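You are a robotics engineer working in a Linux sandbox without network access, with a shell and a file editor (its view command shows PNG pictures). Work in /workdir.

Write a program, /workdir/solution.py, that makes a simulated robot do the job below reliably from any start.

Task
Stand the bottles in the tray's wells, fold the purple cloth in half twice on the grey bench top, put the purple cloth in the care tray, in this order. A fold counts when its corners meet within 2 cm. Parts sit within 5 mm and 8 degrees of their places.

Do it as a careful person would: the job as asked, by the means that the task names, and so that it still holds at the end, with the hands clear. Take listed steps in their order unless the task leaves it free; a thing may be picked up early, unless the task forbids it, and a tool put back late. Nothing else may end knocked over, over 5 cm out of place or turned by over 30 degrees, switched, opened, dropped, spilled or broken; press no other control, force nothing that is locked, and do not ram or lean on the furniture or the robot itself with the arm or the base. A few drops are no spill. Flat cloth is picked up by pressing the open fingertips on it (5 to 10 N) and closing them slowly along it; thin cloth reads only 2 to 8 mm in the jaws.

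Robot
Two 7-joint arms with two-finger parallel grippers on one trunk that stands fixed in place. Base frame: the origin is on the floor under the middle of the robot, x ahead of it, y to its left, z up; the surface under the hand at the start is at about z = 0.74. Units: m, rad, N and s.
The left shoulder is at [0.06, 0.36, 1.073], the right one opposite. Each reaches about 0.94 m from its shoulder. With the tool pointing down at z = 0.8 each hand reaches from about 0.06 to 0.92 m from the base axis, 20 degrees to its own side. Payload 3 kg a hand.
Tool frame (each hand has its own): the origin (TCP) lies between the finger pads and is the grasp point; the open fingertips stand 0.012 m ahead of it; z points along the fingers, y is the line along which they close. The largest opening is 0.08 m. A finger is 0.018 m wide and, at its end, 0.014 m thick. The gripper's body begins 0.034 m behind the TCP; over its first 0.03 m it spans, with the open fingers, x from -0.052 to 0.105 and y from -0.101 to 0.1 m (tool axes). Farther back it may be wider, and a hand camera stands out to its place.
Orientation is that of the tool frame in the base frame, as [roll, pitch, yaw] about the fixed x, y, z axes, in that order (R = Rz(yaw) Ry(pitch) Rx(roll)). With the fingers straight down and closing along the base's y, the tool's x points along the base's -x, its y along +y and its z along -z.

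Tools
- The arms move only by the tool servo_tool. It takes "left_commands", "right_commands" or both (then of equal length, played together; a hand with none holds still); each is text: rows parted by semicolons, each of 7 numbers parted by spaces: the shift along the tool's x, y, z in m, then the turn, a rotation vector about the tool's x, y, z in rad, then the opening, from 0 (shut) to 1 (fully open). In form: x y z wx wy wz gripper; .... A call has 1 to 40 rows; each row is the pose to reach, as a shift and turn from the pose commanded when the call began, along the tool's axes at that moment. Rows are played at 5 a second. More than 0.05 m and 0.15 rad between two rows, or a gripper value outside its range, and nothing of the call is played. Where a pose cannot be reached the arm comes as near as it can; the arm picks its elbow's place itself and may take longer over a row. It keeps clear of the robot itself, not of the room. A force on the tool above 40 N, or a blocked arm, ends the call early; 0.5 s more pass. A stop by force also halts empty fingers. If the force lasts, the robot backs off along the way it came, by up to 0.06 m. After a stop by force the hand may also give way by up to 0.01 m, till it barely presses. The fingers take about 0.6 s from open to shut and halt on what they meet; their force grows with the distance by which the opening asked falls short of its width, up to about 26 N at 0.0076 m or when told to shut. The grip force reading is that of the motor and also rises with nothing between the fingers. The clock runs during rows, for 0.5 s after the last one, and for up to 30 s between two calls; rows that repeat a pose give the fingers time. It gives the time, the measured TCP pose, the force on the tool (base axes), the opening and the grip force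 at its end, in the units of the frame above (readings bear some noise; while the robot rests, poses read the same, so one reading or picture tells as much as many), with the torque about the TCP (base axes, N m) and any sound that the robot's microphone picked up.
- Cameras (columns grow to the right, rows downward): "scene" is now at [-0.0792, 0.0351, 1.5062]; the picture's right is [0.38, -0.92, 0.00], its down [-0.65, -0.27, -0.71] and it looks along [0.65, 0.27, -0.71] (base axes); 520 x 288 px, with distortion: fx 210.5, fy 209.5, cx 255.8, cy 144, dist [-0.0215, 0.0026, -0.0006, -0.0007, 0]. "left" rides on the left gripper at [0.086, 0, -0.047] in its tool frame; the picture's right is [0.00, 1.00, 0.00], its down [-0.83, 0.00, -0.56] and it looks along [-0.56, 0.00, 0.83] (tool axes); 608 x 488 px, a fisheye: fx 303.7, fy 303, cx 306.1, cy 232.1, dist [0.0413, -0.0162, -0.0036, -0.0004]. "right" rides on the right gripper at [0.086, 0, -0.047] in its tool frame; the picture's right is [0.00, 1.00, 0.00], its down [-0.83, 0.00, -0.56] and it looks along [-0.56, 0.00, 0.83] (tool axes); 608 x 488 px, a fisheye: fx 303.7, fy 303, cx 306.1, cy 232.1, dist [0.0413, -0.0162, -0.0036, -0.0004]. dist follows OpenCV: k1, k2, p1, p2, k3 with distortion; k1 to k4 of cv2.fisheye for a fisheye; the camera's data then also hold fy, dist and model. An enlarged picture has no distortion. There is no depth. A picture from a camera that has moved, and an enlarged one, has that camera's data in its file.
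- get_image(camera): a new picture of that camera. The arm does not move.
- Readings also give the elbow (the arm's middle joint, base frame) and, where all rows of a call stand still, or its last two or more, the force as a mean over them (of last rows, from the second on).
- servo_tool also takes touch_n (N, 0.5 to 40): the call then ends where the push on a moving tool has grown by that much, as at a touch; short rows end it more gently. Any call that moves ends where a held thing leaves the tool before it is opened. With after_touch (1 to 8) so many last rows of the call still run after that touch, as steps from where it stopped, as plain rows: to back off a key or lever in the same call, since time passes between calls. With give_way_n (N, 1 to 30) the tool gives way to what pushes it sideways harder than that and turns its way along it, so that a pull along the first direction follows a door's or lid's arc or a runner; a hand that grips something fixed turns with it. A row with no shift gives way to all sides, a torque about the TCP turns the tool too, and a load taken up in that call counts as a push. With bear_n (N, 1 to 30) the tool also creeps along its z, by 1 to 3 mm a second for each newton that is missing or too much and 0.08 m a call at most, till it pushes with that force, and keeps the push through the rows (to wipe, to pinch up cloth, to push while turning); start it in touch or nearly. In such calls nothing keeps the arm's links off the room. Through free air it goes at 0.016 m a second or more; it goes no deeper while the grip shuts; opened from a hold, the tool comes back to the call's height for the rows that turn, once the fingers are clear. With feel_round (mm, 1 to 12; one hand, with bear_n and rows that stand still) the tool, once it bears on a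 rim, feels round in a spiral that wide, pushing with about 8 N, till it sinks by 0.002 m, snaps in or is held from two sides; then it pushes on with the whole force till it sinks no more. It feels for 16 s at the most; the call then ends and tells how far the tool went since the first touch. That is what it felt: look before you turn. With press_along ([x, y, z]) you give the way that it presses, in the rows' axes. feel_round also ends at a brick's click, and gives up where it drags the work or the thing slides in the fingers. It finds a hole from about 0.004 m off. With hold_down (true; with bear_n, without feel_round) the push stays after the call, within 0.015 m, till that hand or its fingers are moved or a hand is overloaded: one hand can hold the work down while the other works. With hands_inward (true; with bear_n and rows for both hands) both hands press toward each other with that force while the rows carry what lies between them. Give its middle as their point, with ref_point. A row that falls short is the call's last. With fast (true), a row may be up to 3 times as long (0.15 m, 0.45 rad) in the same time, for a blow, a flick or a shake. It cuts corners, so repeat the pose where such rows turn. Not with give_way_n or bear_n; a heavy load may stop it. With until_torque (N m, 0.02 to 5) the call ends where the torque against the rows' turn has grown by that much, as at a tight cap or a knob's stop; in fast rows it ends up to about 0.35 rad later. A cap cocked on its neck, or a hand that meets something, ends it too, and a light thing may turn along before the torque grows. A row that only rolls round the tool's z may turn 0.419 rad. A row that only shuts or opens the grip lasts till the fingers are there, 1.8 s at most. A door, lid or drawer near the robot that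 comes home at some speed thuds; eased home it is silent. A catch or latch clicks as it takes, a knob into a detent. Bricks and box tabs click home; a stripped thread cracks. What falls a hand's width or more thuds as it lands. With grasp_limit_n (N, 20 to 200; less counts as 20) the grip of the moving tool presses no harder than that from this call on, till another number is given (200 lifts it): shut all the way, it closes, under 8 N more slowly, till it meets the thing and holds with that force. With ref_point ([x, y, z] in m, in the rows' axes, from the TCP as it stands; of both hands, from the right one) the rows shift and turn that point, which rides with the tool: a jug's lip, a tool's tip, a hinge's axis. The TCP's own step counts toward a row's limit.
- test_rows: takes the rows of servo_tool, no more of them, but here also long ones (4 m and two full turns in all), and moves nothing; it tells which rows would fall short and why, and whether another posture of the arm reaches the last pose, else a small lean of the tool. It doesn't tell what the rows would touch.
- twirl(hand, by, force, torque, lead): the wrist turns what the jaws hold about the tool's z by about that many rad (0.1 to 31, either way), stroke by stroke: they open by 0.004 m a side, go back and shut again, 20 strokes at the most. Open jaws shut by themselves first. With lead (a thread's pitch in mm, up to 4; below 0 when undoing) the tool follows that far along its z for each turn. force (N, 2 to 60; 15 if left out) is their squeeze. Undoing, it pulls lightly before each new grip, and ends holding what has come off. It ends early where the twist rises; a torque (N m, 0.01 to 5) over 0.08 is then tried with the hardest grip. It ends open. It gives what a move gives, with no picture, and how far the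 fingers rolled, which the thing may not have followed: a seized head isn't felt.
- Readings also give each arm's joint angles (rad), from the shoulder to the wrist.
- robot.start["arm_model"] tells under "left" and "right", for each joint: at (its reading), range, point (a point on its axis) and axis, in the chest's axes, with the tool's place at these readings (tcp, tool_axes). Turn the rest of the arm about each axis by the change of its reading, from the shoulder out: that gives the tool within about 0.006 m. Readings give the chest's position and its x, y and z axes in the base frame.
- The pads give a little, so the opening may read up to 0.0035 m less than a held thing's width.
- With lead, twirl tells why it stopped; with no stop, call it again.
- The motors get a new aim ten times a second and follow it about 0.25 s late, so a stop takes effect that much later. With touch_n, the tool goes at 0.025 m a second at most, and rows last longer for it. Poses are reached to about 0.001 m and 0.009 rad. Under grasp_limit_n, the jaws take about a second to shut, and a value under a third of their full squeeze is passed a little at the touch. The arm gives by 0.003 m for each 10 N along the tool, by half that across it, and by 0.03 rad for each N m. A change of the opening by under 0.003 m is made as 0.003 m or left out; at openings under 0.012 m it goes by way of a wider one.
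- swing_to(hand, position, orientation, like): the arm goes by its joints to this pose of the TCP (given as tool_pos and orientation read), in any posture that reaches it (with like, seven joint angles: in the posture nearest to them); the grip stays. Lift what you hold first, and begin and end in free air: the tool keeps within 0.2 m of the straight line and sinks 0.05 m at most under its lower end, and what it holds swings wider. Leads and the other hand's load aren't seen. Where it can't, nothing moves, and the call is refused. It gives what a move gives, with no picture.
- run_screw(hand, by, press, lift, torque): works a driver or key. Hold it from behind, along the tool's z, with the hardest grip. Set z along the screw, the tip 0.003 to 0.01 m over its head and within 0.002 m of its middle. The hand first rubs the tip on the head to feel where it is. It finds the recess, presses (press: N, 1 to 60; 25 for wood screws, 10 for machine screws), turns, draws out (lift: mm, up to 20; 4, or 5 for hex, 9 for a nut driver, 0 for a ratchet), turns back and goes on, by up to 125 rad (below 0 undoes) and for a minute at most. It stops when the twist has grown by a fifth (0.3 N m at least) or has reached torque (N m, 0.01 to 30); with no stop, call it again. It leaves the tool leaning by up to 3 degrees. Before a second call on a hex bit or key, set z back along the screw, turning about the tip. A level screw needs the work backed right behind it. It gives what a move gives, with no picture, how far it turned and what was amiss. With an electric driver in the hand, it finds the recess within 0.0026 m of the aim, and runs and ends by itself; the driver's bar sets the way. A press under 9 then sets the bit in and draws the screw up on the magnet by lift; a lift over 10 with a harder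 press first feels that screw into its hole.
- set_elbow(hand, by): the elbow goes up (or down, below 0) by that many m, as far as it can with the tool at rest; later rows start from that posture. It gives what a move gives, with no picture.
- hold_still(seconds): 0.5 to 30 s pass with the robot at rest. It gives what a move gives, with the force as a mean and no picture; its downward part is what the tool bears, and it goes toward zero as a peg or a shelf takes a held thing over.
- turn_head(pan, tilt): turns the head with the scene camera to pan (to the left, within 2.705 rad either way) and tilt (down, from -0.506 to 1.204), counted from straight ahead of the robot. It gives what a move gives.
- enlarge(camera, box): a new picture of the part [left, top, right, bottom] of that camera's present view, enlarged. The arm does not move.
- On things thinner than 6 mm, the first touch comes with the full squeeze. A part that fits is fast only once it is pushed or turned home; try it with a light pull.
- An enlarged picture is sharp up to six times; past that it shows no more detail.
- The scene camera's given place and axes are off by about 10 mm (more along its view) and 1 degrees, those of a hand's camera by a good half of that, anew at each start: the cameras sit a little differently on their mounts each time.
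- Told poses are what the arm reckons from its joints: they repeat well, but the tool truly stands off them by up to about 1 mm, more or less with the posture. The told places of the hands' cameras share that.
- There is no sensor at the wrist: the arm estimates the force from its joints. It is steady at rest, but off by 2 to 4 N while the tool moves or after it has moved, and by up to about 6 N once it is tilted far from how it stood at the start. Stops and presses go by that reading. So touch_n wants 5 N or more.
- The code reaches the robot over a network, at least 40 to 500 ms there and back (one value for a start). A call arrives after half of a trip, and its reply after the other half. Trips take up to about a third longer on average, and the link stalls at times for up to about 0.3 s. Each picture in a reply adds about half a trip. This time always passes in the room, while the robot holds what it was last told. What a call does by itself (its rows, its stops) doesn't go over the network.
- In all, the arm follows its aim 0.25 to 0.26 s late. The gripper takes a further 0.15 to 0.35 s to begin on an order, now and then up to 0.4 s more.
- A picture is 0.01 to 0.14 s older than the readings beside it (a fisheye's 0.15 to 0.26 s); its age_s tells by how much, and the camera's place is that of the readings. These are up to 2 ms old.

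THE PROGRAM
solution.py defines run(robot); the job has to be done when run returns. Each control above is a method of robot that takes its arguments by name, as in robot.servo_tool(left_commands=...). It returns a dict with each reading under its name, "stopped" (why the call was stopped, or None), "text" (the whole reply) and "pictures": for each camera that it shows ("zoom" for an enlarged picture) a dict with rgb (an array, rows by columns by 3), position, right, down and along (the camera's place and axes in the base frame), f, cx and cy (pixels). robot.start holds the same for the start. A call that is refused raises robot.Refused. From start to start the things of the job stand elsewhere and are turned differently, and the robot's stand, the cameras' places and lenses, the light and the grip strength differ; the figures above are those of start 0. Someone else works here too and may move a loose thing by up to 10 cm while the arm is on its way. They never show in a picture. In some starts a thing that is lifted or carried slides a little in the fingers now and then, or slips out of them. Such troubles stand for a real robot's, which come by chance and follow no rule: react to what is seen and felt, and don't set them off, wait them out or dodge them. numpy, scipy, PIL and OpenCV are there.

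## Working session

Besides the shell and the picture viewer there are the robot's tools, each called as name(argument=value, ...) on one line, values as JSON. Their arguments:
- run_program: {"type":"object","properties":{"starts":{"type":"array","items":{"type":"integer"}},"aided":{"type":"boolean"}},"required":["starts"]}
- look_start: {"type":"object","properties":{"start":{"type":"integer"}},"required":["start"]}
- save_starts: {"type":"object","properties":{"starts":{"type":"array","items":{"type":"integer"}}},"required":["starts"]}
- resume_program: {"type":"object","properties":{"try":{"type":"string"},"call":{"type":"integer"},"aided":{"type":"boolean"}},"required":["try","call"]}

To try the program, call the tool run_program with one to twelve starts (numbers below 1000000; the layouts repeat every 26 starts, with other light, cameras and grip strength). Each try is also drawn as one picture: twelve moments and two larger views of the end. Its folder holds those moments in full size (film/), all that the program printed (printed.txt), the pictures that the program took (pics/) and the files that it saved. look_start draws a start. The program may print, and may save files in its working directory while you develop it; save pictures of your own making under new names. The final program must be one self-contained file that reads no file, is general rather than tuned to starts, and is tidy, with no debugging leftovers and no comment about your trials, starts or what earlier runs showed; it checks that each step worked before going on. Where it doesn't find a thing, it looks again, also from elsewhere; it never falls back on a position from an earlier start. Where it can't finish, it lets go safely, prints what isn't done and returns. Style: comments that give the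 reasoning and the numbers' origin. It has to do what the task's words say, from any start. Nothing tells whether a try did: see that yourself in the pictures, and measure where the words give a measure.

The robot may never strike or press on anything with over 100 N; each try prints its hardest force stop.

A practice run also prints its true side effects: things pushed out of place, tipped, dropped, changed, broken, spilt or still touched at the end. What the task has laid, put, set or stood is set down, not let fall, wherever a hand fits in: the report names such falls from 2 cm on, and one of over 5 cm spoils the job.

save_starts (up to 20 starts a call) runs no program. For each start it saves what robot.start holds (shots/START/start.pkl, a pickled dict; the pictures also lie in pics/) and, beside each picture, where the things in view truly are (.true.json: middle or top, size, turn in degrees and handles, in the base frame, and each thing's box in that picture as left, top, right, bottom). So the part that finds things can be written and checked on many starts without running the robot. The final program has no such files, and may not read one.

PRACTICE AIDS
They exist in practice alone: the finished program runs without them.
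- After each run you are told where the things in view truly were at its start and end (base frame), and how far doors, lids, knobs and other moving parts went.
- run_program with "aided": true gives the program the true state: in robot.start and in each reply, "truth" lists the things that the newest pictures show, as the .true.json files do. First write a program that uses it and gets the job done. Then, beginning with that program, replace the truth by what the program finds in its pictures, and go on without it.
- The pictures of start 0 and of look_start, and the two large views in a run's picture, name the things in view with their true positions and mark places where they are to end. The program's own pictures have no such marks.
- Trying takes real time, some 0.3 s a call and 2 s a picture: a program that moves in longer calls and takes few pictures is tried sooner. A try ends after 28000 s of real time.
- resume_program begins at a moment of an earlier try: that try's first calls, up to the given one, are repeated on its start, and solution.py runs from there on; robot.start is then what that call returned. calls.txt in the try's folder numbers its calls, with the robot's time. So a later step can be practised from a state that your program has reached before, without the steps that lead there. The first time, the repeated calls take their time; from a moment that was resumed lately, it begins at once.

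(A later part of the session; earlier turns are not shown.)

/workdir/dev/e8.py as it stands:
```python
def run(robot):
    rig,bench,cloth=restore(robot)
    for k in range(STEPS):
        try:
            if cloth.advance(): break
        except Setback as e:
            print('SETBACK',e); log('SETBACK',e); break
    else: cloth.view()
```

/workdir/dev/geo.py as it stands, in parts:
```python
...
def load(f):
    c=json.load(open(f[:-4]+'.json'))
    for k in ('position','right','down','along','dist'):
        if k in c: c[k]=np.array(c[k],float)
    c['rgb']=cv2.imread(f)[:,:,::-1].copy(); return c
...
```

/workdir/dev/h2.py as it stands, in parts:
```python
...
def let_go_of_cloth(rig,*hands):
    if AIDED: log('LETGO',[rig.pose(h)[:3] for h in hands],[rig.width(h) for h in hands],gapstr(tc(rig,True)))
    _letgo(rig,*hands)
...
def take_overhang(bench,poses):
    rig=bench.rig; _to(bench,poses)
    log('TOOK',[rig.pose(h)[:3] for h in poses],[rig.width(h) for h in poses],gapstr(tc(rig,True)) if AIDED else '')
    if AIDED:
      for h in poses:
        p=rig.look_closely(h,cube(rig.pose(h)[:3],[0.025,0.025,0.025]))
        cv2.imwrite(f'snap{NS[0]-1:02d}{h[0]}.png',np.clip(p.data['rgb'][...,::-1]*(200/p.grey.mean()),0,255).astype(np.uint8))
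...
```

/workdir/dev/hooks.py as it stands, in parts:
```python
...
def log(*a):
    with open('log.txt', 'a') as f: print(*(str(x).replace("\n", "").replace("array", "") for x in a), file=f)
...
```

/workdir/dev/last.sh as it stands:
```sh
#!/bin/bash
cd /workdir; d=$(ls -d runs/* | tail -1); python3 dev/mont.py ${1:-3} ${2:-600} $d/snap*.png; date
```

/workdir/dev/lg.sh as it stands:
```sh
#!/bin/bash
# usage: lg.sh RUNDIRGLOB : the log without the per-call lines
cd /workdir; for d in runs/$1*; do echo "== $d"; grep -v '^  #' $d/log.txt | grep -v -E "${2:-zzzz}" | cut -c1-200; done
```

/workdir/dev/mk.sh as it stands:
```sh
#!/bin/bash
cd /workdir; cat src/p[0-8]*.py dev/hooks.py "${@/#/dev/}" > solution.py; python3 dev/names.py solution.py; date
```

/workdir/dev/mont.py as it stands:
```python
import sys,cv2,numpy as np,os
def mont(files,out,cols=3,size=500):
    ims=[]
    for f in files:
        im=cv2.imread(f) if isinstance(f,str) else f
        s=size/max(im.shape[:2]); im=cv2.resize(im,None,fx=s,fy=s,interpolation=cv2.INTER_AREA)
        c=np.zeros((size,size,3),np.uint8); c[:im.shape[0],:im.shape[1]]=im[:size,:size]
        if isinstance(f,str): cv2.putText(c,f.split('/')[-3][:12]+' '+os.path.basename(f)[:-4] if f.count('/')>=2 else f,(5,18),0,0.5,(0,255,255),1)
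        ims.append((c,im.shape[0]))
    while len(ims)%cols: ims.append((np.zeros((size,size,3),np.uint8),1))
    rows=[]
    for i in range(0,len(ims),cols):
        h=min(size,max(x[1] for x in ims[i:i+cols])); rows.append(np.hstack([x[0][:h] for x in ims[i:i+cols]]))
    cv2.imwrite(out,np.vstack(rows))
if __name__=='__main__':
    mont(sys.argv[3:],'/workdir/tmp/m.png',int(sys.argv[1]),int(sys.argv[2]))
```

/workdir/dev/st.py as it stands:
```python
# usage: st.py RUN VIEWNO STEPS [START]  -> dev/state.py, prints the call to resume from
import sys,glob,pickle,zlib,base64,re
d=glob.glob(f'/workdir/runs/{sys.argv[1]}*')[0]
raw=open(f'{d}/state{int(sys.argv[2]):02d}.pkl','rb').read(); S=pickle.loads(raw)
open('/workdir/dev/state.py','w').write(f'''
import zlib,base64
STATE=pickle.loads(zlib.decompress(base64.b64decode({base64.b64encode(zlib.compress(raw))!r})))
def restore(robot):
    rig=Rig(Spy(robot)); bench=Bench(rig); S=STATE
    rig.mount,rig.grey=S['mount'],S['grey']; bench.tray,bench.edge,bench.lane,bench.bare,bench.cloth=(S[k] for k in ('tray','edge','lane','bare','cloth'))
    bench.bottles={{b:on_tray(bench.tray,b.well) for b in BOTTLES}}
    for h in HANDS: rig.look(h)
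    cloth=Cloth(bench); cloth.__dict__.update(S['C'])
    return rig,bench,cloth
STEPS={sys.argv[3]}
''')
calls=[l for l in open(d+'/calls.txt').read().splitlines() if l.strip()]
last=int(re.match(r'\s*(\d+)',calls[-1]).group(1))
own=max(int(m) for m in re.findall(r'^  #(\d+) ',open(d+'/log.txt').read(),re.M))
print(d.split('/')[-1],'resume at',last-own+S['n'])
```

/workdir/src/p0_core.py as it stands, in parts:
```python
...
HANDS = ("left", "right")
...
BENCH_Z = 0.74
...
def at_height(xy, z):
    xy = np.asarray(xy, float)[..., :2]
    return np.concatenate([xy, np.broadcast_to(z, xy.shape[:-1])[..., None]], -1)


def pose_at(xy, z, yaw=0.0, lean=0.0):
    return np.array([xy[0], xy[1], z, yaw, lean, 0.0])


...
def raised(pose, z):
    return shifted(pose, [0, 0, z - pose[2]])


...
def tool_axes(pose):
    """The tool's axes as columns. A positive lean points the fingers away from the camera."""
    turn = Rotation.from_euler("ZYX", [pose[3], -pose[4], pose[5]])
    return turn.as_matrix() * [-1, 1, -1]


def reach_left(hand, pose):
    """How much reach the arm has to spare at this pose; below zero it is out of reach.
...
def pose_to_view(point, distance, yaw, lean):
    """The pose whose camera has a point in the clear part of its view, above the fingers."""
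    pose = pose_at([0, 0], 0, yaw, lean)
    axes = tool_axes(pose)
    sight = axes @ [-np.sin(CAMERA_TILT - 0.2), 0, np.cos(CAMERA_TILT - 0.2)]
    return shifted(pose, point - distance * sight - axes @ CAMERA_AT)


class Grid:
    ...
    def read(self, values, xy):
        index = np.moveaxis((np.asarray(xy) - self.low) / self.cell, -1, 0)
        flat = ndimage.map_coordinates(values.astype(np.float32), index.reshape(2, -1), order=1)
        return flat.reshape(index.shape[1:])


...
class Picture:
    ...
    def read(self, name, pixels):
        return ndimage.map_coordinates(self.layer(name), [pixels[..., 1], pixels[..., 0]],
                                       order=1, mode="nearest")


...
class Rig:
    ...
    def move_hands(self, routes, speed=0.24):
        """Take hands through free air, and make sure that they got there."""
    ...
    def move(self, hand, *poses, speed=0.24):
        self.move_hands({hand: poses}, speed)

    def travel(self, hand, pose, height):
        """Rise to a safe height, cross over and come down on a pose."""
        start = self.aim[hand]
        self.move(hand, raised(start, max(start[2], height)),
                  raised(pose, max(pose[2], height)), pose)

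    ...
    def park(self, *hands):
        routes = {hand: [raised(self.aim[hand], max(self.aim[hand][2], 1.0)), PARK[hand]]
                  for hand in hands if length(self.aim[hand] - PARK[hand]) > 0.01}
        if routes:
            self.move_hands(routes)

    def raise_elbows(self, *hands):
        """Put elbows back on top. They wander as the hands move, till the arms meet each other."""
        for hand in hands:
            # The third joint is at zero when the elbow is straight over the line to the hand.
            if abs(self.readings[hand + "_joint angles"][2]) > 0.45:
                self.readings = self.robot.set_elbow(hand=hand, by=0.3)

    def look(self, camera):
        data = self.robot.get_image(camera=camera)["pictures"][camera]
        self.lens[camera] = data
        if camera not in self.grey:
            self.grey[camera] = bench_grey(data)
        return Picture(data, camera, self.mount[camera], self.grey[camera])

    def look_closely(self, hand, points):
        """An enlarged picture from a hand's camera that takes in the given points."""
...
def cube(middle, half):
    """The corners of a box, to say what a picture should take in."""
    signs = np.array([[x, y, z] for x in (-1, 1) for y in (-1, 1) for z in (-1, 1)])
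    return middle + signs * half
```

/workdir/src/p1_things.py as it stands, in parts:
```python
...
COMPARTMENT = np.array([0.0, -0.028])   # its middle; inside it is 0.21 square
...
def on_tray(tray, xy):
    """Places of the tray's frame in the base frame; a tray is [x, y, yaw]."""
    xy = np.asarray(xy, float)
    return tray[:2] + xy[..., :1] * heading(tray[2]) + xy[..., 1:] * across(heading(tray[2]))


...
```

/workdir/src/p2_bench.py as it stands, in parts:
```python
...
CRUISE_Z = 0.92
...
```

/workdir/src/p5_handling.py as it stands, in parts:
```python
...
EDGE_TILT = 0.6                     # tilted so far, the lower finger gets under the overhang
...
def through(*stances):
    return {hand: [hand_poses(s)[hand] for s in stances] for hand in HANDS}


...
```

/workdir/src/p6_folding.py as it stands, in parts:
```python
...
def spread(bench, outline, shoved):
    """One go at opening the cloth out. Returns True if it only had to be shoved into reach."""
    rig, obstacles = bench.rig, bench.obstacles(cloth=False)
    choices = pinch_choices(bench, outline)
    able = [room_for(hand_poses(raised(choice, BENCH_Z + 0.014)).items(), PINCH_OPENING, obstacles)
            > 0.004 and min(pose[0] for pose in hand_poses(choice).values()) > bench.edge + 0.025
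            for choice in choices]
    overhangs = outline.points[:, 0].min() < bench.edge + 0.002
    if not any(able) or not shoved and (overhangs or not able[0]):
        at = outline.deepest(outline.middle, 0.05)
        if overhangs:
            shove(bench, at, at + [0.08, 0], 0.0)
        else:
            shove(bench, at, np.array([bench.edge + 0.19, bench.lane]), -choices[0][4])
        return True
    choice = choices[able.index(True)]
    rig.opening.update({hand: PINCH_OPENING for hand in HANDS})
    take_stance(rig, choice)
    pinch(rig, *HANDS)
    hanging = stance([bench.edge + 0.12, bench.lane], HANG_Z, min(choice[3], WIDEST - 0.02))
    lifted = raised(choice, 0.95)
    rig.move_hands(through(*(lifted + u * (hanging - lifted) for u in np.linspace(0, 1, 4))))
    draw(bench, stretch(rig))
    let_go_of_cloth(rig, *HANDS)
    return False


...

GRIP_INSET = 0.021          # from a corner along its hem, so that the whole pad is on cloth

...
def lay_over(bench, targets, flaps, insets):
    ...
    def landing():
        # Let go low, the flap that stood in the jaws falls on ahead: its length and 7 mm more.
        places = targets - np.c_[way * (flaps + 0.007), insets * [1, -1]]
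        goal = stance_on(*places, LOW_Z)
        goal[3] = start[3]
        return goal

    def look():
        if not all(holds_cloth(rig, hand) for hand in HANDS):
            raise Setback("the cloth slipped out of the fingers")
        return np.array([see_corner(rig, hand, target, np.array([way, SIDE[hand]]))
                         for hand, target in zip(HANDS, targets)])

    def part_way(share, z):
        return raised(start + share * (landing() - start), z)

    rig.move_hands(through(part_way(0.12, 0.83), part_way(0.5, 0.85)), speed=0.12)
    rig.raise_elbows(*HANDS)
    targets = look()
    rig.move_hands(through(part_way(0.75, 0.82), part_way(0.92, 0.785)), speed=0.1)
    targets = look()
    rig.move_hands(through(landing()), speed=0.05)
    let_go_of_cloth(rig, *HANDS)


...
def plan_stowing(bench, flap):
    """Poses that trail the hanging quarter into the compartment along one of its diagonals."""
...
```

```bash
cd /workdir && dev/lg.sh 048; dev/last.sh 4 400
```

```text
== runs/048_start11
VIEW v0 #5 f1 t=357 area 0.53 rect 152 x 303 fill 0.96 [[377,102,2],[378,-180,4],[370,-186,1],[378,105,1]] gaps 282 10 291 3 288 285
shove ([ 0.447 -0.041], [ 0.511 -0.032], -1.5432, 1.5432) -> None
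VIEW v1 #12 f1 t=374 area 0.52 rect 151 x 301 fill 0.97 [[651,43,2],[367,32,4],[361,39,1],[652,44,1]] gaps 284 10 291 2 290 285
shove ([ 0.453 -0.031], [ 0.426 -0.032], -0.0202, 0.0148) -> None
VIEW v2 #19 f1 t=390 area 0.52 rect 150 x 302 fill 0.97 [[628,36,2],[342,31,2],[338,39,-6],[629,37,1]] gaps 286 12 291 2 290 287
TOOK [([0.341, 0.024, 0.772]), ([ 0.343, -0.099,  0.773])] [0.0023, 0.0023] [[616,35,2],[339,29,33],[336,38,35],[617,35,1]] gaps 279 10 283 1 282 280
take_corners ([[ 0.335  0.042] [ 0.337 -0.107]]) -> [0.017 0.016]
see_corner (left, [0.626 0.038], [1. 1.]) -> [0.616 0.036]
MID [[616,36,2],[470,27,110],[468,37,113],[616,36,1]] gaps 182 11 186 1 185 182
see_corner (right, [ 0.632 -0.107], [ 1. -1.]) -> [ 0.622 -0.107]
see_corner (left, [0.616 0.036], [1. 1.]) -> [0.616 0.038]
MID [[616,39,2],[571,26,45],[569,35,49],[616,38,1]] gaps 64 10 67 1 67 64
see_corner (right, [ 0.622 -0.107], [ 1. -1.]) -> [ 0.629 -0.103]
LETGO [([0.59 , 0.023, 0.762]), ([ 0.607, -0.098,  0.764])] [0.0023, 0.0023] [[622,44,2],[590,28,23],[588,37,27],[621,44,1]] gaps 41 10 43 1 43 41
fold_strip ([[ 0.335  0.042] [ 0.337 -0.107] [ 0.632 -0.107] [ 0.626  0.038]]) -> None
VIEW v3 #45 f2 t=427 area 0.28 rect 155 x 160 fill 0.95 [[622,44,2],[608,31,3],[609,38,10],[621,44,1]] gaps 19 10 16 1 16 18
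shove ([ 0.566 -0.033], [ 0.444 -0.032], 2.1982, -0.6274) -> None
VIEW v4 #53 f2 t=448 area 0.29 rect 155 x 162 fill 0.96 [[349,-30,2],[368,-34,3],[362,-37,10],[349,-30,1]] gaps 19 10 17 1 17 20
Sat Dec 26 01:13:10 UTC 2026
```

View /workdir/tmp/m.png

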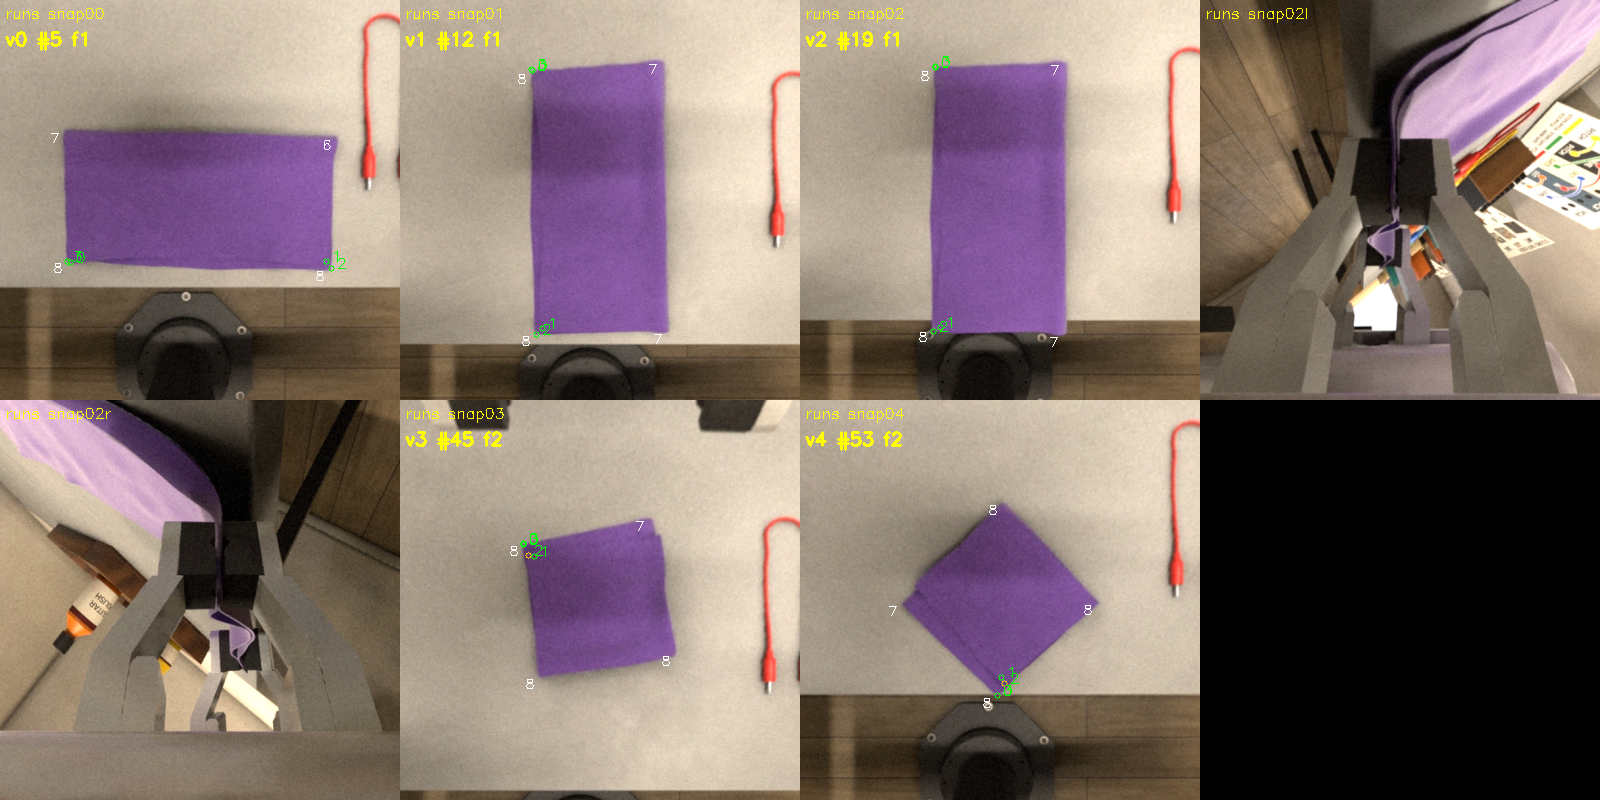

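```bash
cd /workdir && python3 - <<'E'
p='src/p6_folding.py'; s=open(p).read()
s=s.replace('''    rig.move_hands(through(part_way(0.12, 0.83), part_way(0.5, 0.85)), speed=0.12)
    rig.raise_elbows(*HANDS)
    targets = look()
    rig.move_hands(through(part_way(0.75, 0.82), part_way(0.92, 0.785)), speed=0.1)
    targets = look()
    rig.move_hands(through(landing()), speed=0.05)
''','''    rig.move_hands(through(part_way(0.22, 0.83), part_way(0.5, APEX_Z)), speed=0.12)
    rig.raise_elbows(*HANDS)
    targets = look()
    rig.move_hands(through(part_way(0.75, 0.83), part_way(0.94, 0.785)), speed=0.1)
    targets = look()
    rig.move_hands(through(landing()), speed=0.05)
    targets = look()
''')
s=s.replace('''GRIP_INSET = 0.021 ''','''APEX_Z = BENCH_Z + 0.14     # half of the cloth hangs from the hands; a crease does not roll later
GRIP_INSET = 0.021 ''')
open(p,'w').write(s)
E
python3 dev/st.py 048 2 1; dev/mk.sh h2.py state.py e8.py
```

```text
048_start11 resume at 241
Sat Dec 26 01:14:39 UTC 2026
```

resume_program(try="048_start11", call=241, aided=true)

```text
start 11: the program ran to its end; ended at 430 s after 34 calls; force stops 0; side effects: none; picture: runs/049_start11/film.png
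truly, at the start (base frame, m): care tray middle [0.597, 0.374, 0.755], turned 126.0 degrees; polish bottle middle [0.794, -0.14, 0.795], turned -57.0 degrees; cleaner bottle middle [0.403, -0.096, 0.789], turned -129.0 degrees; oil bottle middle [0.697, -0.316, 0.783], turned -111.0 degrees; purple cloth middle [0.626, 0.109, 0.757], its own corners [[0.556, 0.133, 0.741], [0.53, 0.069, 0.743], [0.661, 0.13, 0.762], [0.576, 0.18, 0.741]], 24% lying open; grey bench top top [0.699, -0.467, 0.74], turned -90.0 degrees; tray top [0.619, 0.391, 0.745], turned 126.0 degrees; red lead middle [0.581, -0.245, 0.743]; yellow lead middle [0.58, -0.33, 0.743]; red plug middle [0.481, -0.225, 0.746], turned -90.0 degrees; red plug middle [0.481, -0.265, 0.746], turned -90.0 degrees; yellow plug middle [0.481, -0.31, 0.746], turned -90.0 degrees; yellow plug middle [0.481, -0.35, 0.746], turned -90.0 degrees; orange plug middle [0.48, -0.46, 0.746], turned -180.0 degrees; modular synthesizer middle [0.62, -0.535, 0.772], turned -90.0 degrees; orange plug middle [0.44, -0.46, 0.746], turned -180.0 degrees
truly, at the end (base frame, m): care tray middle [0.597, 0.374, 0.755], turned 126.0 degrees; polish bottle middle [0.548, 0.254, 0.8], turned -62.0 degrees; cleaner bottle middle [0.505, 0.313, 0.794], turned -140.0 degrees; oil bottle middle [0.466, 0.366, 0.788], turned -126.0 degrees; purple cloth middle [0.549, -0.039, 0.744], its own corners [[0.619, 0.034, 0.742], [0.614, 0.026, 0.743], [0.616, 0.033, 0.749], [0.619, 0.034, 0.741]], 26% lying open; tray top [0.619, 0.391, 0.745], turned 126.0 degrees; red plug middle [0.481, -0.225, 0.746], turned -90.0 degrees; orange plug middle [0.44, -0.46, 0.746], turned -180.0 degrees; orange plug middle [0.48, -0.46, 0.746], turned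 -180.0 degrees; red lead middle [0.581, -0.245, 0.743]; red plug middle [0.481, -0.265, 0.746], turned -90.0 degrees; yellow plug middle [0.481, -0.35, 0.746], turned -90.0 degrees; orange lead middle [0.46, -0.56, 0.743]; yellow plug middle [0.481, -0.31, 0.746], turned -90.0 degrees; modular synthesizer middle [0.62, -0.535, 0.772], turned -90.0 degrees; yellow lead middle [0.58, -0.33, 0.743]
```

```bash
cd /workdir && dev/lg.sh 049; dev/last.sh 4 400
```

```text
== runs/049_start11
VIEW v0 #5 f1 t=391 area 0.52 rect 150 x 302 fill 0.97 [[628,36,2],[342,31,2],[338,39,-6],[629,37,1]] gaps 286 12 291 2 290 287
TOOK [([0.341, 0.021, 0.773]), ([ 0.342, -0.1  ,  0.774])] [0.0023, 0.0023] [[617,33,2],[339,29,33],[336,38,35],[618,34,1]] gaps 280 10 284 2 283 281
take_corners ([[ 0.336  0.041] [ 0.337 -0.107]]) -> [0.017 0.016]
see_corner (left, [0.627 0.037], [1. 1.]) -> [0.616 0.034]
MID [[616,34,2],[472,29,140],[469,38,143],[617,34,1]] gaps 200 10 205 1 204 201
see_corner (right, [ 0.631 -0.108], [ 1. -1.]) -> [ 0.621 -0.108]
see_corner (left, [0.616 0.034], [1. 1.]) -> [0.617 0.034]
MID [[617,34,2],[577,26,44],[576,36,48],[617,34,1]] gaps 59 11 62 1 62 59
see_corner (right, [ 0.621 -0.108], [ 1. -1.]) -> [ 0.619 -0.108]
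see_corner (left, [0.617 0.034], [1. 1.]) -> [0.619 0.035]
MID [[620,34,2],[593,26,23],[592,35,27],[619,34,1]] gaps 35 10 37 1 38 35
see_corner (right, [ 0.619 -0.108], [ 1. -1.]) -> [ 0.623 -0.107]
LETGO [([0.593, 0.017, 0.764]), ([ 0.596, -0.103,  0.764])] [0.0023, 0.0023] [[620,34,2],[593,26,23],[592,35,27],[619,34,1]] gaps 35 10 37 1 38 35
fold_strip ([[ 0.336  0.041] [ 0.337 -0.107] [ 0.631 -0.108] [ 0.627  0.037]]) -> None
VIEW v1 #34 f2 t=429 area 0.27 rect 153 x 154 fill 0.95 [[619,34,2],[614,26,3],[616,33,9],[619,34,1]] gaps 9 9 9 1 8 10
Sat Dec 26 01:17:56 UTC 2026
```

```bash
cd /workdir && python3 - <<'E'
p='src/p6_folding.py'; s=open(p).read()
s=s.replace('''    rig.move_hands(through(landing()), speed=0.05)
    targets = look()
''','''    rig.move_hands(through(landing()), speed=0.05)
''')
open(p,'w').write(s)
E
python3 dev/st.py 049 1 5; dev/mk.sh h2.py state.py e8.py
```

```text
049_start11 resume at 275
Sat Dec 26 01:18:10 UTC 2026
```

resume_program(try="049_start11", call=275, aided=true)

```text
start 11: the program ran to its end; ended at 508 s after 41 calls; force stops 0; side effects: none; picture: runs/050_start11/film.png
truly, at the start (base frame, m): care tray middle [0.597, 0.374, 0.755], turned 126.0 degrees; polish bottle middle [0.794, -0.14, 0.795], turned -57.0 degrees; cleaner bottle middle [0.403, -0.096, 0.789], turned -129.0 degrees; oil bottle middle [0.697, -0.316, 0.783], turned -111.0 degrees; purple cloth middle [0.626, 0.109, 0.757], its own corners [[0.556, 0.133, 0.741], [0.53, 0.069, 0.743], [0.661, 0.13, 0.762], [0.576, 0.18, 0.741]], 24% lying open; grey bench top top [0.699, -0.467, 0.74], turned -90.0 degrees; tray top [0.619, 0.391, 0.745], turned 126.0 degrees; red lead middle [0.581, -0.245, 0.743]; yellow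 lead middle [0.58, -0.33, 0.743]; red plug middle [0.481, -0.225, 0.746], turned -90.0 degrees; red plug middle [0.481, -0.265, 0.746], turned -90.0 degrees; yellow plug middle [0.481, -0.31, 0.746], turned -90.0 degrees; yellow plug middle [0.481, -0.35, 0.746], turned -90.0 degrees; orange plug middle [0.48, -0.46, 0.746], turned -180.0 degrees; modular synthesizer middle [0.62, -0.535, 0.772], turned -90.0 degrees; orange plug middle [0.44, -0.46, 0.746], turned -180.0 degrees
truly, at the end (base frame, m): care tray middle [0.597, 0.374, 0.755], turned 126.0 degrees; polish bottle middle [0.548, 0.254, 0.8], turned -62.0 degrees; cleaner bottle middle [0.505, 0.313, 0.794], turned -140.0 degrees; oil bottle middle [0.466, 0.366, 0.788], turned -126.0 degrees; purple cloth middle [0.627, 0.405, 0.753], its own corners [[0.633, 0.495, 0.751], [0.631, 0.493, 0.748], [0.637, 0.505, 0.746], [0.635, 0.491, 0.752]], 25% lying open; tray top [0.619, 0.391, 0.745], turned 126.0 degrees; orange plug middle [0.44, -0.46, 0.746], turned -180.0 degrees; orange plug middle [0.48, -0.46, 0.746], turned -180.0 degrees; yellow plug middle [0.481, -0.35, 0.746], turned -90.0 degrees; orange lead middle [0.46, -0.56, 0.743]; yellow plug middle [0.481, -0.31, 0.746], turned -90.0 degrees; modular synthesizer middle [0.62, -0.535, 0.772], turned -90.0 degrees; red plug middle [0.481, -0.265, 0.746], turned -90.0 degrees; yellow lead middle [0.58, -0.33, 0.743]; red plug middle [0.481, -0.225, 0.746], turned -90.0 degrees; red lead middle [0.581, -0.245, 0.743]
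```

```bash
cd /workdir && dev/lg.sh 050; dev/last.sh 4 400
```

```text
== runs/050_start11
VIEW v0 #6 f2 t=432 area 0.27 rect 151 x 157 fill 0.95 [[619,34,2],[614,26,3],[616,33,9],[619,34,1]] gaps 9 9 9 1 8 10
shove ([ 0.553 -0.035], [ 0.444 -0.032], 2.3258, -0.7550) -> None
VIEW v1 #14 f2 t=454 area 0.27 rect 151 x 156 fill 0.96 [[349,-28,2],[358,-27,3],[352,-30,9],[348,-28,1]] gaps 9 9 9 1 8 10
shove ([ 0.444 -0.029], [ 0.424 -0.032], 0.0215, 1.5493) -> None
VIEW v2 #22 f2 t=465 area 0.27 rect 151 x 156 fill 0.96 [[329,-32,-3],[337,-30,2],[331,-33,8],[329,-32,-4]] gaps 10 9 12 1 11 10
TOOK [([ 0.342, -0.03 ,  0.773])] [0.003] [[334,-31,44],[338,-30,39],[334,-34,46],[335,-32,42]] gaps 6 9 5 2 4 5
LETGO [([0.63 , 0.462, 0.769])] [0.0034] [[633,461,42],[630,462,35],[633,462,44],[633,461,41]] gaps 8 9 3 1 2 7
stow ([ 0.329 -0.03 ]) -> None
VIEW v3 #41 f2 t=507 area 0.27 rect 159 x 167 fill 0.86 [[633,495,11],[631,493,8],[637,505,6],[635,491,12]] gaps 4 14 15 5 12 6
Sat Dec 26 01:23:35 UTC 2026
```

View /workdir/tmp/m.png

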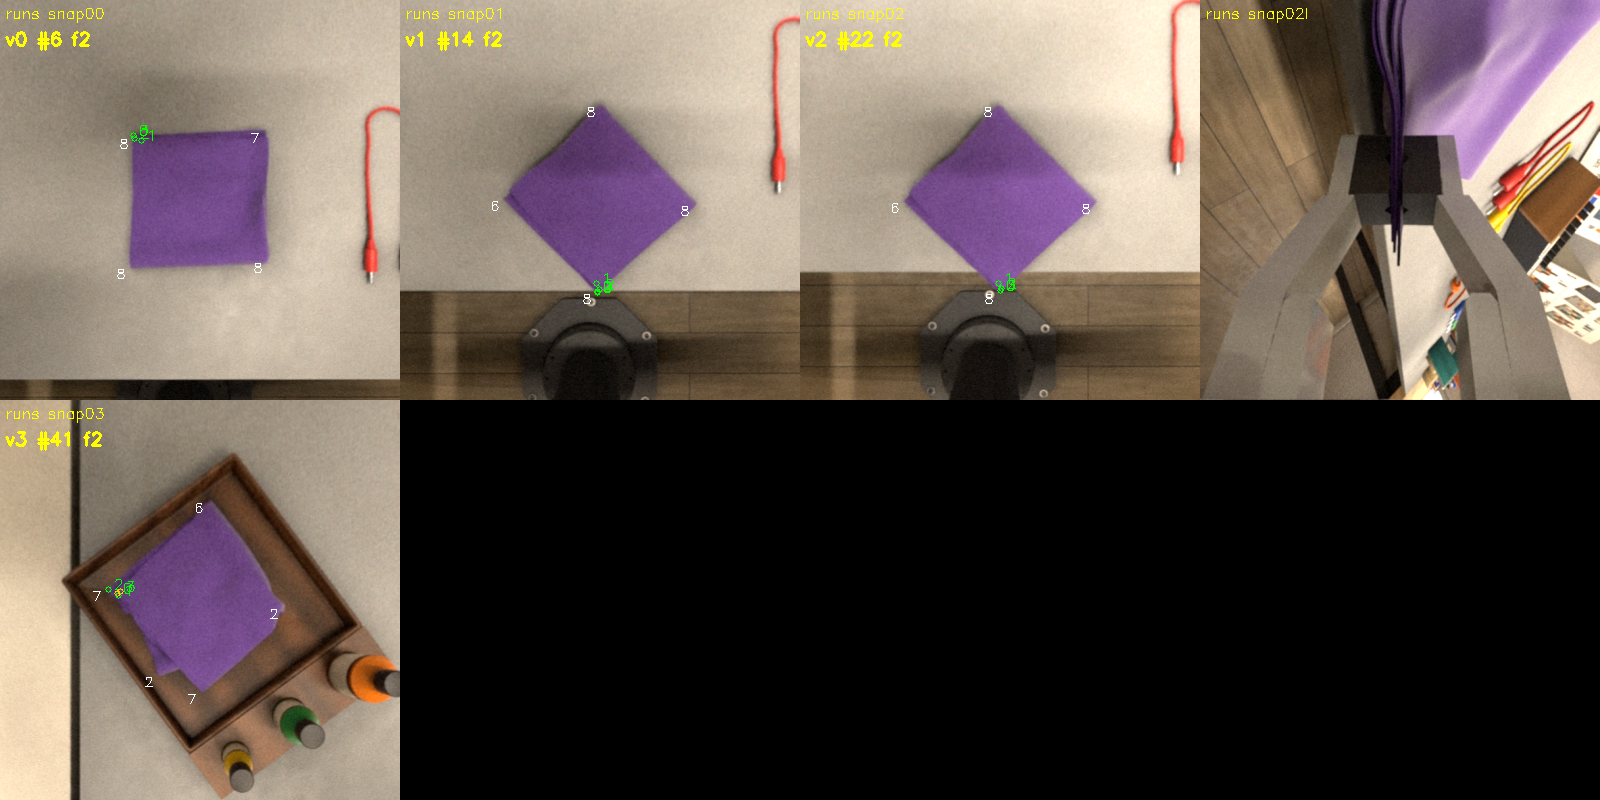

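```bash
cd /workdir && ls runs/050*/film; grep '^  #' runs/050*/log.txt | tail -22 | cut -c1-170; python3 - <<'E'
import cv2,glob,numpy as np
fs=sorted(glob.glob('runs/050*/film/*.png'))
ims=[cv2.imread(f) for f in fs]
print([i.shape for i in ims])
E
```

```text
00_390s.png
01_410s.png
02_429s.png
03_429s.png
04_433s.png
05_454s.png
06_466s.png
07_481s.png
08_495s.png
09_495s.png
10_507s.png
11_508s.png
  #21 enlarge left
  #22 get_image scene
  #23 t=470.0 l p=[0.4309, -0.0306, 0.8493] F=[-0.7, 0.3, 0.0] w=0.0802 q=[0.8, 0.3, -0.0, 2.3, 0.0, 0.5, -0.8]   
  #24 t=472.0 l p=[0.3433, -0.0295, 0.7918] F=[2.5, -0.4, 0.4] w=0.0802 q=[2.0, 0.7, -1.0, 2.5, -0.8, -0.0, 0.5]   
  #25 t=475.6 l p=[0.3753, -0.0302, 0.7757] F=[0.8, 0.2, -0.7] w=0.0802 q=[1.9, 0.8, -1.0, 2.4, -0.8, -0.1, 0.5]   
  #26 t=478.7 l p=[0.3422, -0.0302, 0.7559] F=[3.2, 0.6, 7.0] w=0.0034 q=[2.0, 0.8, -1.0, 2.5, -0.8, -0.1, 0.5]   
  #27 t=479.7 l p=[0.3422, -0.0302, 0.7559] F=[3.3, 0.6, 6.9] w=0.0034 q=[2.0, 0.8, -1.0, 2.5, -0.8, -0.1, 0.5]   
  #28 t=480.8 l p=[0.342, -0.0299, 0.7732] F=[2.2, 0.1, -1.2] w=0.003 q=[2.0, 0.8, -1.0, 2.5, -0.8, -0.1, 0.5]   
  #29 get_image scene
  #30 enlarge left
  #31 t=484.2 l p=[0.4314, -0.0309, 0.9691] F=[1.6, 1.6, -0.7] w=0.003 q=[1.1, 0.1, -0.3, 2.2, 0.1, 0.8, -0.8]   
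  #32 t=488.9 l p=[0.6049, 0.2889, 1.0695] F=[0.2, 0.4, 1.7] w=0.003 q=[0.7, 0.0, -0.6, 2.1, 0.0, 1.1, -0.0]   
  #33 t=495.3 l p=[0.6304, 0.4619, 0.7691] F=[-0.5, -0.5, 0.8] w=0.0034 q=[0.3, 0.7, -0.4, 2.0, 0.5, 0.5, -0.7]   
  #34 get_image scene
  #35 t=501.1 l p=[0.6303, 0.4619, 0.769] F=[-0.5, -0.2, 0.2] w=0.0403 q=[0.3, 0.7, -0.4, 2.0, 0.5, 0.5, -0.7]   
  #36 t=503.1 l p=[0.6302, 0.4617, 0.8484] F=[1.2, 1.1, -0.6] w=0.0403 q=[0.4, 0.5, -0.5, 2.1, 0.4, 0.7, -0.6]   
  #37 t=505.0 l p=[0.642, 0.3907, 1.0324] F=[0.6, 1.1, -1.1] w=0.0403 q=[0.5, 0.4, -0.7, 1.7, 0.2, 1.4, -0.2]   
  #37 t=505.0 r p=[0.4201, -0.4504, 1.0998] F=[1.4, -1.0, -1.0] w=0.0802 q=[-2.8, 0.7, 2.6, 2.5, -0.3, 1.2, 0.0]   
  #38 set_elbow t=506.4 left [0.223, 0.309, -0.305, 1.733, 0.07, 1.375, -0.103]
  #39 set_elbow t=507.2 right [-2.815, 0.656, 2.644, 2.539, -0.314, 1.213, 0.031]
  #40 enlarge left
  #41 get_image scene
[(400, 640, 3), (400, 640, 3), (400, 640, 3), (400, 640, 3), (400, 640, 3), (400, 640, 3), (400, 640, 3), (400, 640, 3), (400, 640, 3), (400, 640, 3), (400, 640, 3), (400, 640, 3)]
```

View /workdir/runs/050_start11/film.png

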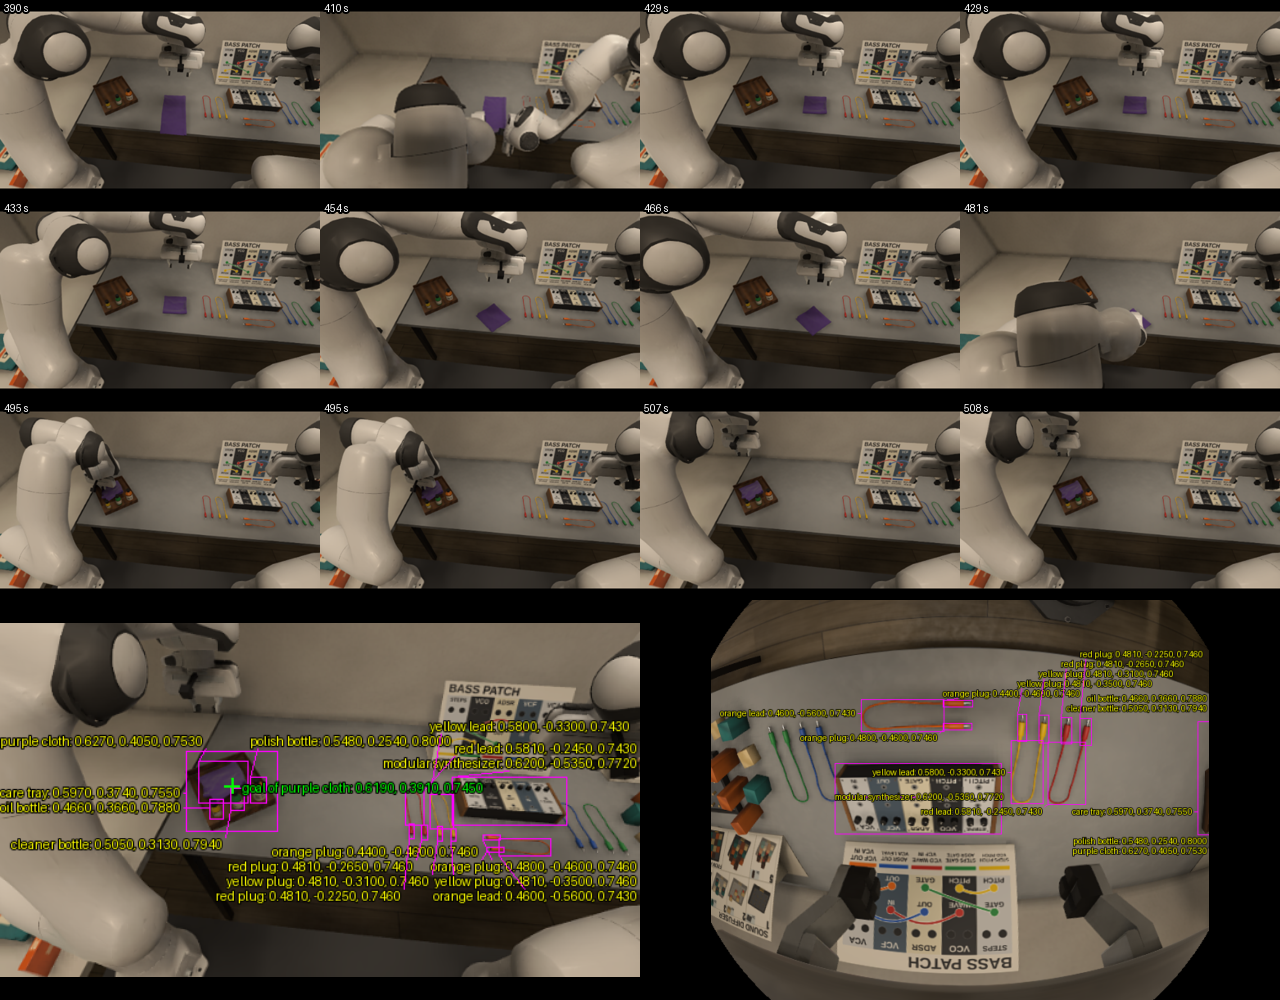

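```bash
cd /workdir && python3 - <<'E'
p='src/p0_core.py'; s=open(p).read()
s=s.replace('''        if routes:
            self.move_hands(routes)

''','''        if routes:
            self.move_hands(routes)
        self.unwind(*hands)

    def unwind(self, *hands):
        """Swing back a shoulder that has turned over. Only for an empty hand, high in the air."""
        for hand in hands:
            if abs(self.readings[hand + "_joint angles"][0]) > 1.7:
                pose = self.aim[hand]
                try:
                    self.readings = self.robot.swing_to(
                        hand=hand, position=pose[:3].tolist(), like=EASY_JOINTS,
                        orientation=Rotation.from_matrix(tool_axes(pose)).as_euler("xyz").tolist())
                except self.robot.Refused:
                    pass        # the arm works on as it is, with less to spare

''')
s=s.replace('''for hand in HANDS}


class Setback''','''for hand in HANDS}
EASY_JOINTS = [0.0, -0.4, 0.0, 2.4, 0.0, 1.1, 0.0]      # elbow on top, far from every limit


class Setback''')
open(p,'w').write(s)
p='src/p6_folding.py'; s=open(p).read()
s=s.replace('''            rig.raise_elbows(*HANDS)
            picture = rig.look_closely("left", cube(at_height(self.place, z), [0.24, 0.24, 0]))''','''            rig.unwind(*HANDS)
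            rig.raise_elbows(*HANDS)
            picture = rig.look_closely("left", cube(at_height(self.place, z), [0.24, 0.24, 0]))''')
open(p,'w').write(s)
E
cat > dev/e9.py <<'E'
def shot(rig,bench,name):
    mid=at_height(on_tray(bench.tray,COMPARTMENT),0.84)
    p=rig.look_closely('right',cube(mid,[0.13,0.13,0.13]))
    cv2.imwrite(name,np.clip(p.data['rgb'][...,::-1]*(200/p.grey.mean()),0,255).astype(np.uint8))
def stow(bench, corner):
    rig = bench.rig
    route = plan_stowing(bench, bench.edge + 0.002 - corner[0])
    log('ROUTE',route)
    ready = pose_at([bench.edge + 0.08, corner[1]], 0.85, -np.pi / 2)
    rig.travel("left", ready, CRUISE_Z)
    take_overhang(bench, {"left": ready + [0, 0, 0, 0, 0, EDGE_TILT]})
    rig.move("left", raised(ready, 0.97), speed=0.12)
    rig.move("left", raised(rig.aim["left"], 1.07), raised(route[0], 1.07), speed=0.16)
    mid=at_height(on_tray(bench.tray,COMPARTMENT),0.82)
    rig.move('right',pose_to_view(mid,0.42,0.9,0.9))
    k=0
    a,b=route[0],route[1]
    for q in [a,a+0.15*(b-a),a+0.35*(b-a),a+0.6*(b-a),b,route[2]]:
        rig.move("left", q, speed=0.09); shot(rig,bench,f'snap00x{k}.png'); k+=1
    let_go_of_cloth(rig, "left")
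E
python3 dev/st.py 050 2 1; dev/mk.sh h2.py state.py e9.py e8.py
python3 - <<'E'
exec(open('/workdir/dev/load.py').read())
p=pose_to_view(np.array([0.619,0.391,0.82]),0.42,0.9,0.9); print(p,reach_left('right',p))
E
```

```text
050_start11 resume at 297
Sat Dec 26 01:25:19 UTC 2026
[0.4238 0.145  0.9717 0.9    0.9    0.    ] 0.2923117258557448
```

resume_program(try="050_start11", call=297, aided=true)

```text
start 11: the program ran to its end; ended at 523 s after 36 calls; force stops 0; side effects: none; picture: runs/051_start11/film.png
truly, at the start (base frame, m): care tray middle [0.597, 0.374, 0.755], turned 126.0 degrees; polish bottle middle [0.794, -0.14, 0.795], turned -57.0 degrees; cleaner bottle middle [0.403, -0.096, 0.789], turned -129.0 degrees; oil bottle middle [0.697, -0.316, 0.783], turned -111.0 degrees; purple cloth middle [0.626, 0.109, 0.757], its own corners [[0.556, 0.133, 0.741], [0.53, 0.069, 0.743], [0.661, 0.13, 0.762], [0.576, 0.18, 0.741]], 24% lying open; grey bench top top [0.699, -0.467, 0.74], turned -90.0 degrees; tray top [0.619, 0.391, 0.745], turned 126.0 degrees; red lead middle [0.581, -0.245, 0.743]; yellow lead middle [0.58, -0.33, 0.743]; red plug middle [0.481, -0.225, 0.746], turned -90.0 degrees; red plug middle [0.481, -0.265, 0.746], turned -90.0 degrees; yellow plug middle [0.481, -0.31, 0.746], turned -90.0 degrees; yellow plug middle [0.481, -0.35, 0.746], turned -90.0 degrees; orange plug middle [0.48, -0.46, 0.746], turned -180.0 degrees; modular synthesizer middle [0.62, -0.535, 0.772], turned -90.0 degrees; orange plug middle [0.44, -0.46, 0.746], turned -180.0 degrees
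truly, at the end (base frame, m): care tray middle [0.597, 0.374, 0.755], turned 126.0 degrees; polish bottle middle [0.548, 0.254, 0.8], turned -62.0 degrees; cleaner bottle middle [0.505, 0.313, 0.794], turned -140.0 degrees; oil bottle middle [0.466, 0.366, 0.788], turned -126.0 degrees; purple cloth middle [0.622, 0.405, 0.749], its own corners [[0.632, 0.496, 0.758], [0.632, 0.496, 0.752], [0.64, 0.508, 0.746], [0.635, 0.492, 0.758]], 26% lying open; tray top [0.619, 0.391, 0.745], turned 126.0 degrees; orange plug middle [0.44, -0.46, 0.746], turned -180.0 degrees; orange plug middle [0.48, -0.46, 0.746], turned -180.0 degrees; yellow plug middle [0.481, -0.35, 0.746], turned -90.0 degrees; orange lead middle [0.46, -0.56, 0.743]; yellow plug middle [0.481, -0.31, 0.746], turned -90.0 degrees; modular synthesizer middle [0.62, -0.535, 0.772], turned -90.0 degrees; red plug middle [0.481, -0.265, 0.746], turned -90.0 degrees; yellow lead middle [0.58, -0.33, 0.743]; red plug middle [0.481, -0.225, 0.746], turned -90.0 degrees; red lead middle [0.581, -0.245, 0.743]
```

```bash
cd /workdir && dev/lg.sh 051; dev/last.sh 5 320
```

```text
== runs/051_start11
VIEW v0 #6 f2 t=473 area 0.27 rect 151 x 156 fill 0.96 [[329,-32,-3],[337,-30,2],[331,-33,8],[329,-32,-4]] gaps 10 9 12 1 11 10
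ROUTE [([ 0.603,  0.29 ,  0.949, -0.152,  0.   ,  0.   ]), ([ 0.627,  0.443,  0.787, -0.152,  0.   ,  0.   ]), ([ 0.63 ,  0.463,  0.769, -0.152,  0.   ,  0.   ])]
TOOK [([ 0.342, -0.031,  0.773])] [0.003] [[334,-31,45],[338,-30,39],[334,-33,47],[335,-32,42]] gaps 7 9 5 3 3 5
LETGO [([0.63 , 0.463, 0.77 ])] [0.0034] [[632,463,44],[628,464,37],[631,464,45],[632,462,42]] gaps 8 9 4 2 2 7
VIEW v1 #36 f2 t=522 area 0.28 rect 155 x 160 fill 0.96 [[632,496,18],[632,496,12],[640,508,6],[635,492,18]] gaps 6 16 21 5 19 8
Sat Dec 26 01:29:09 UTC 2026
```

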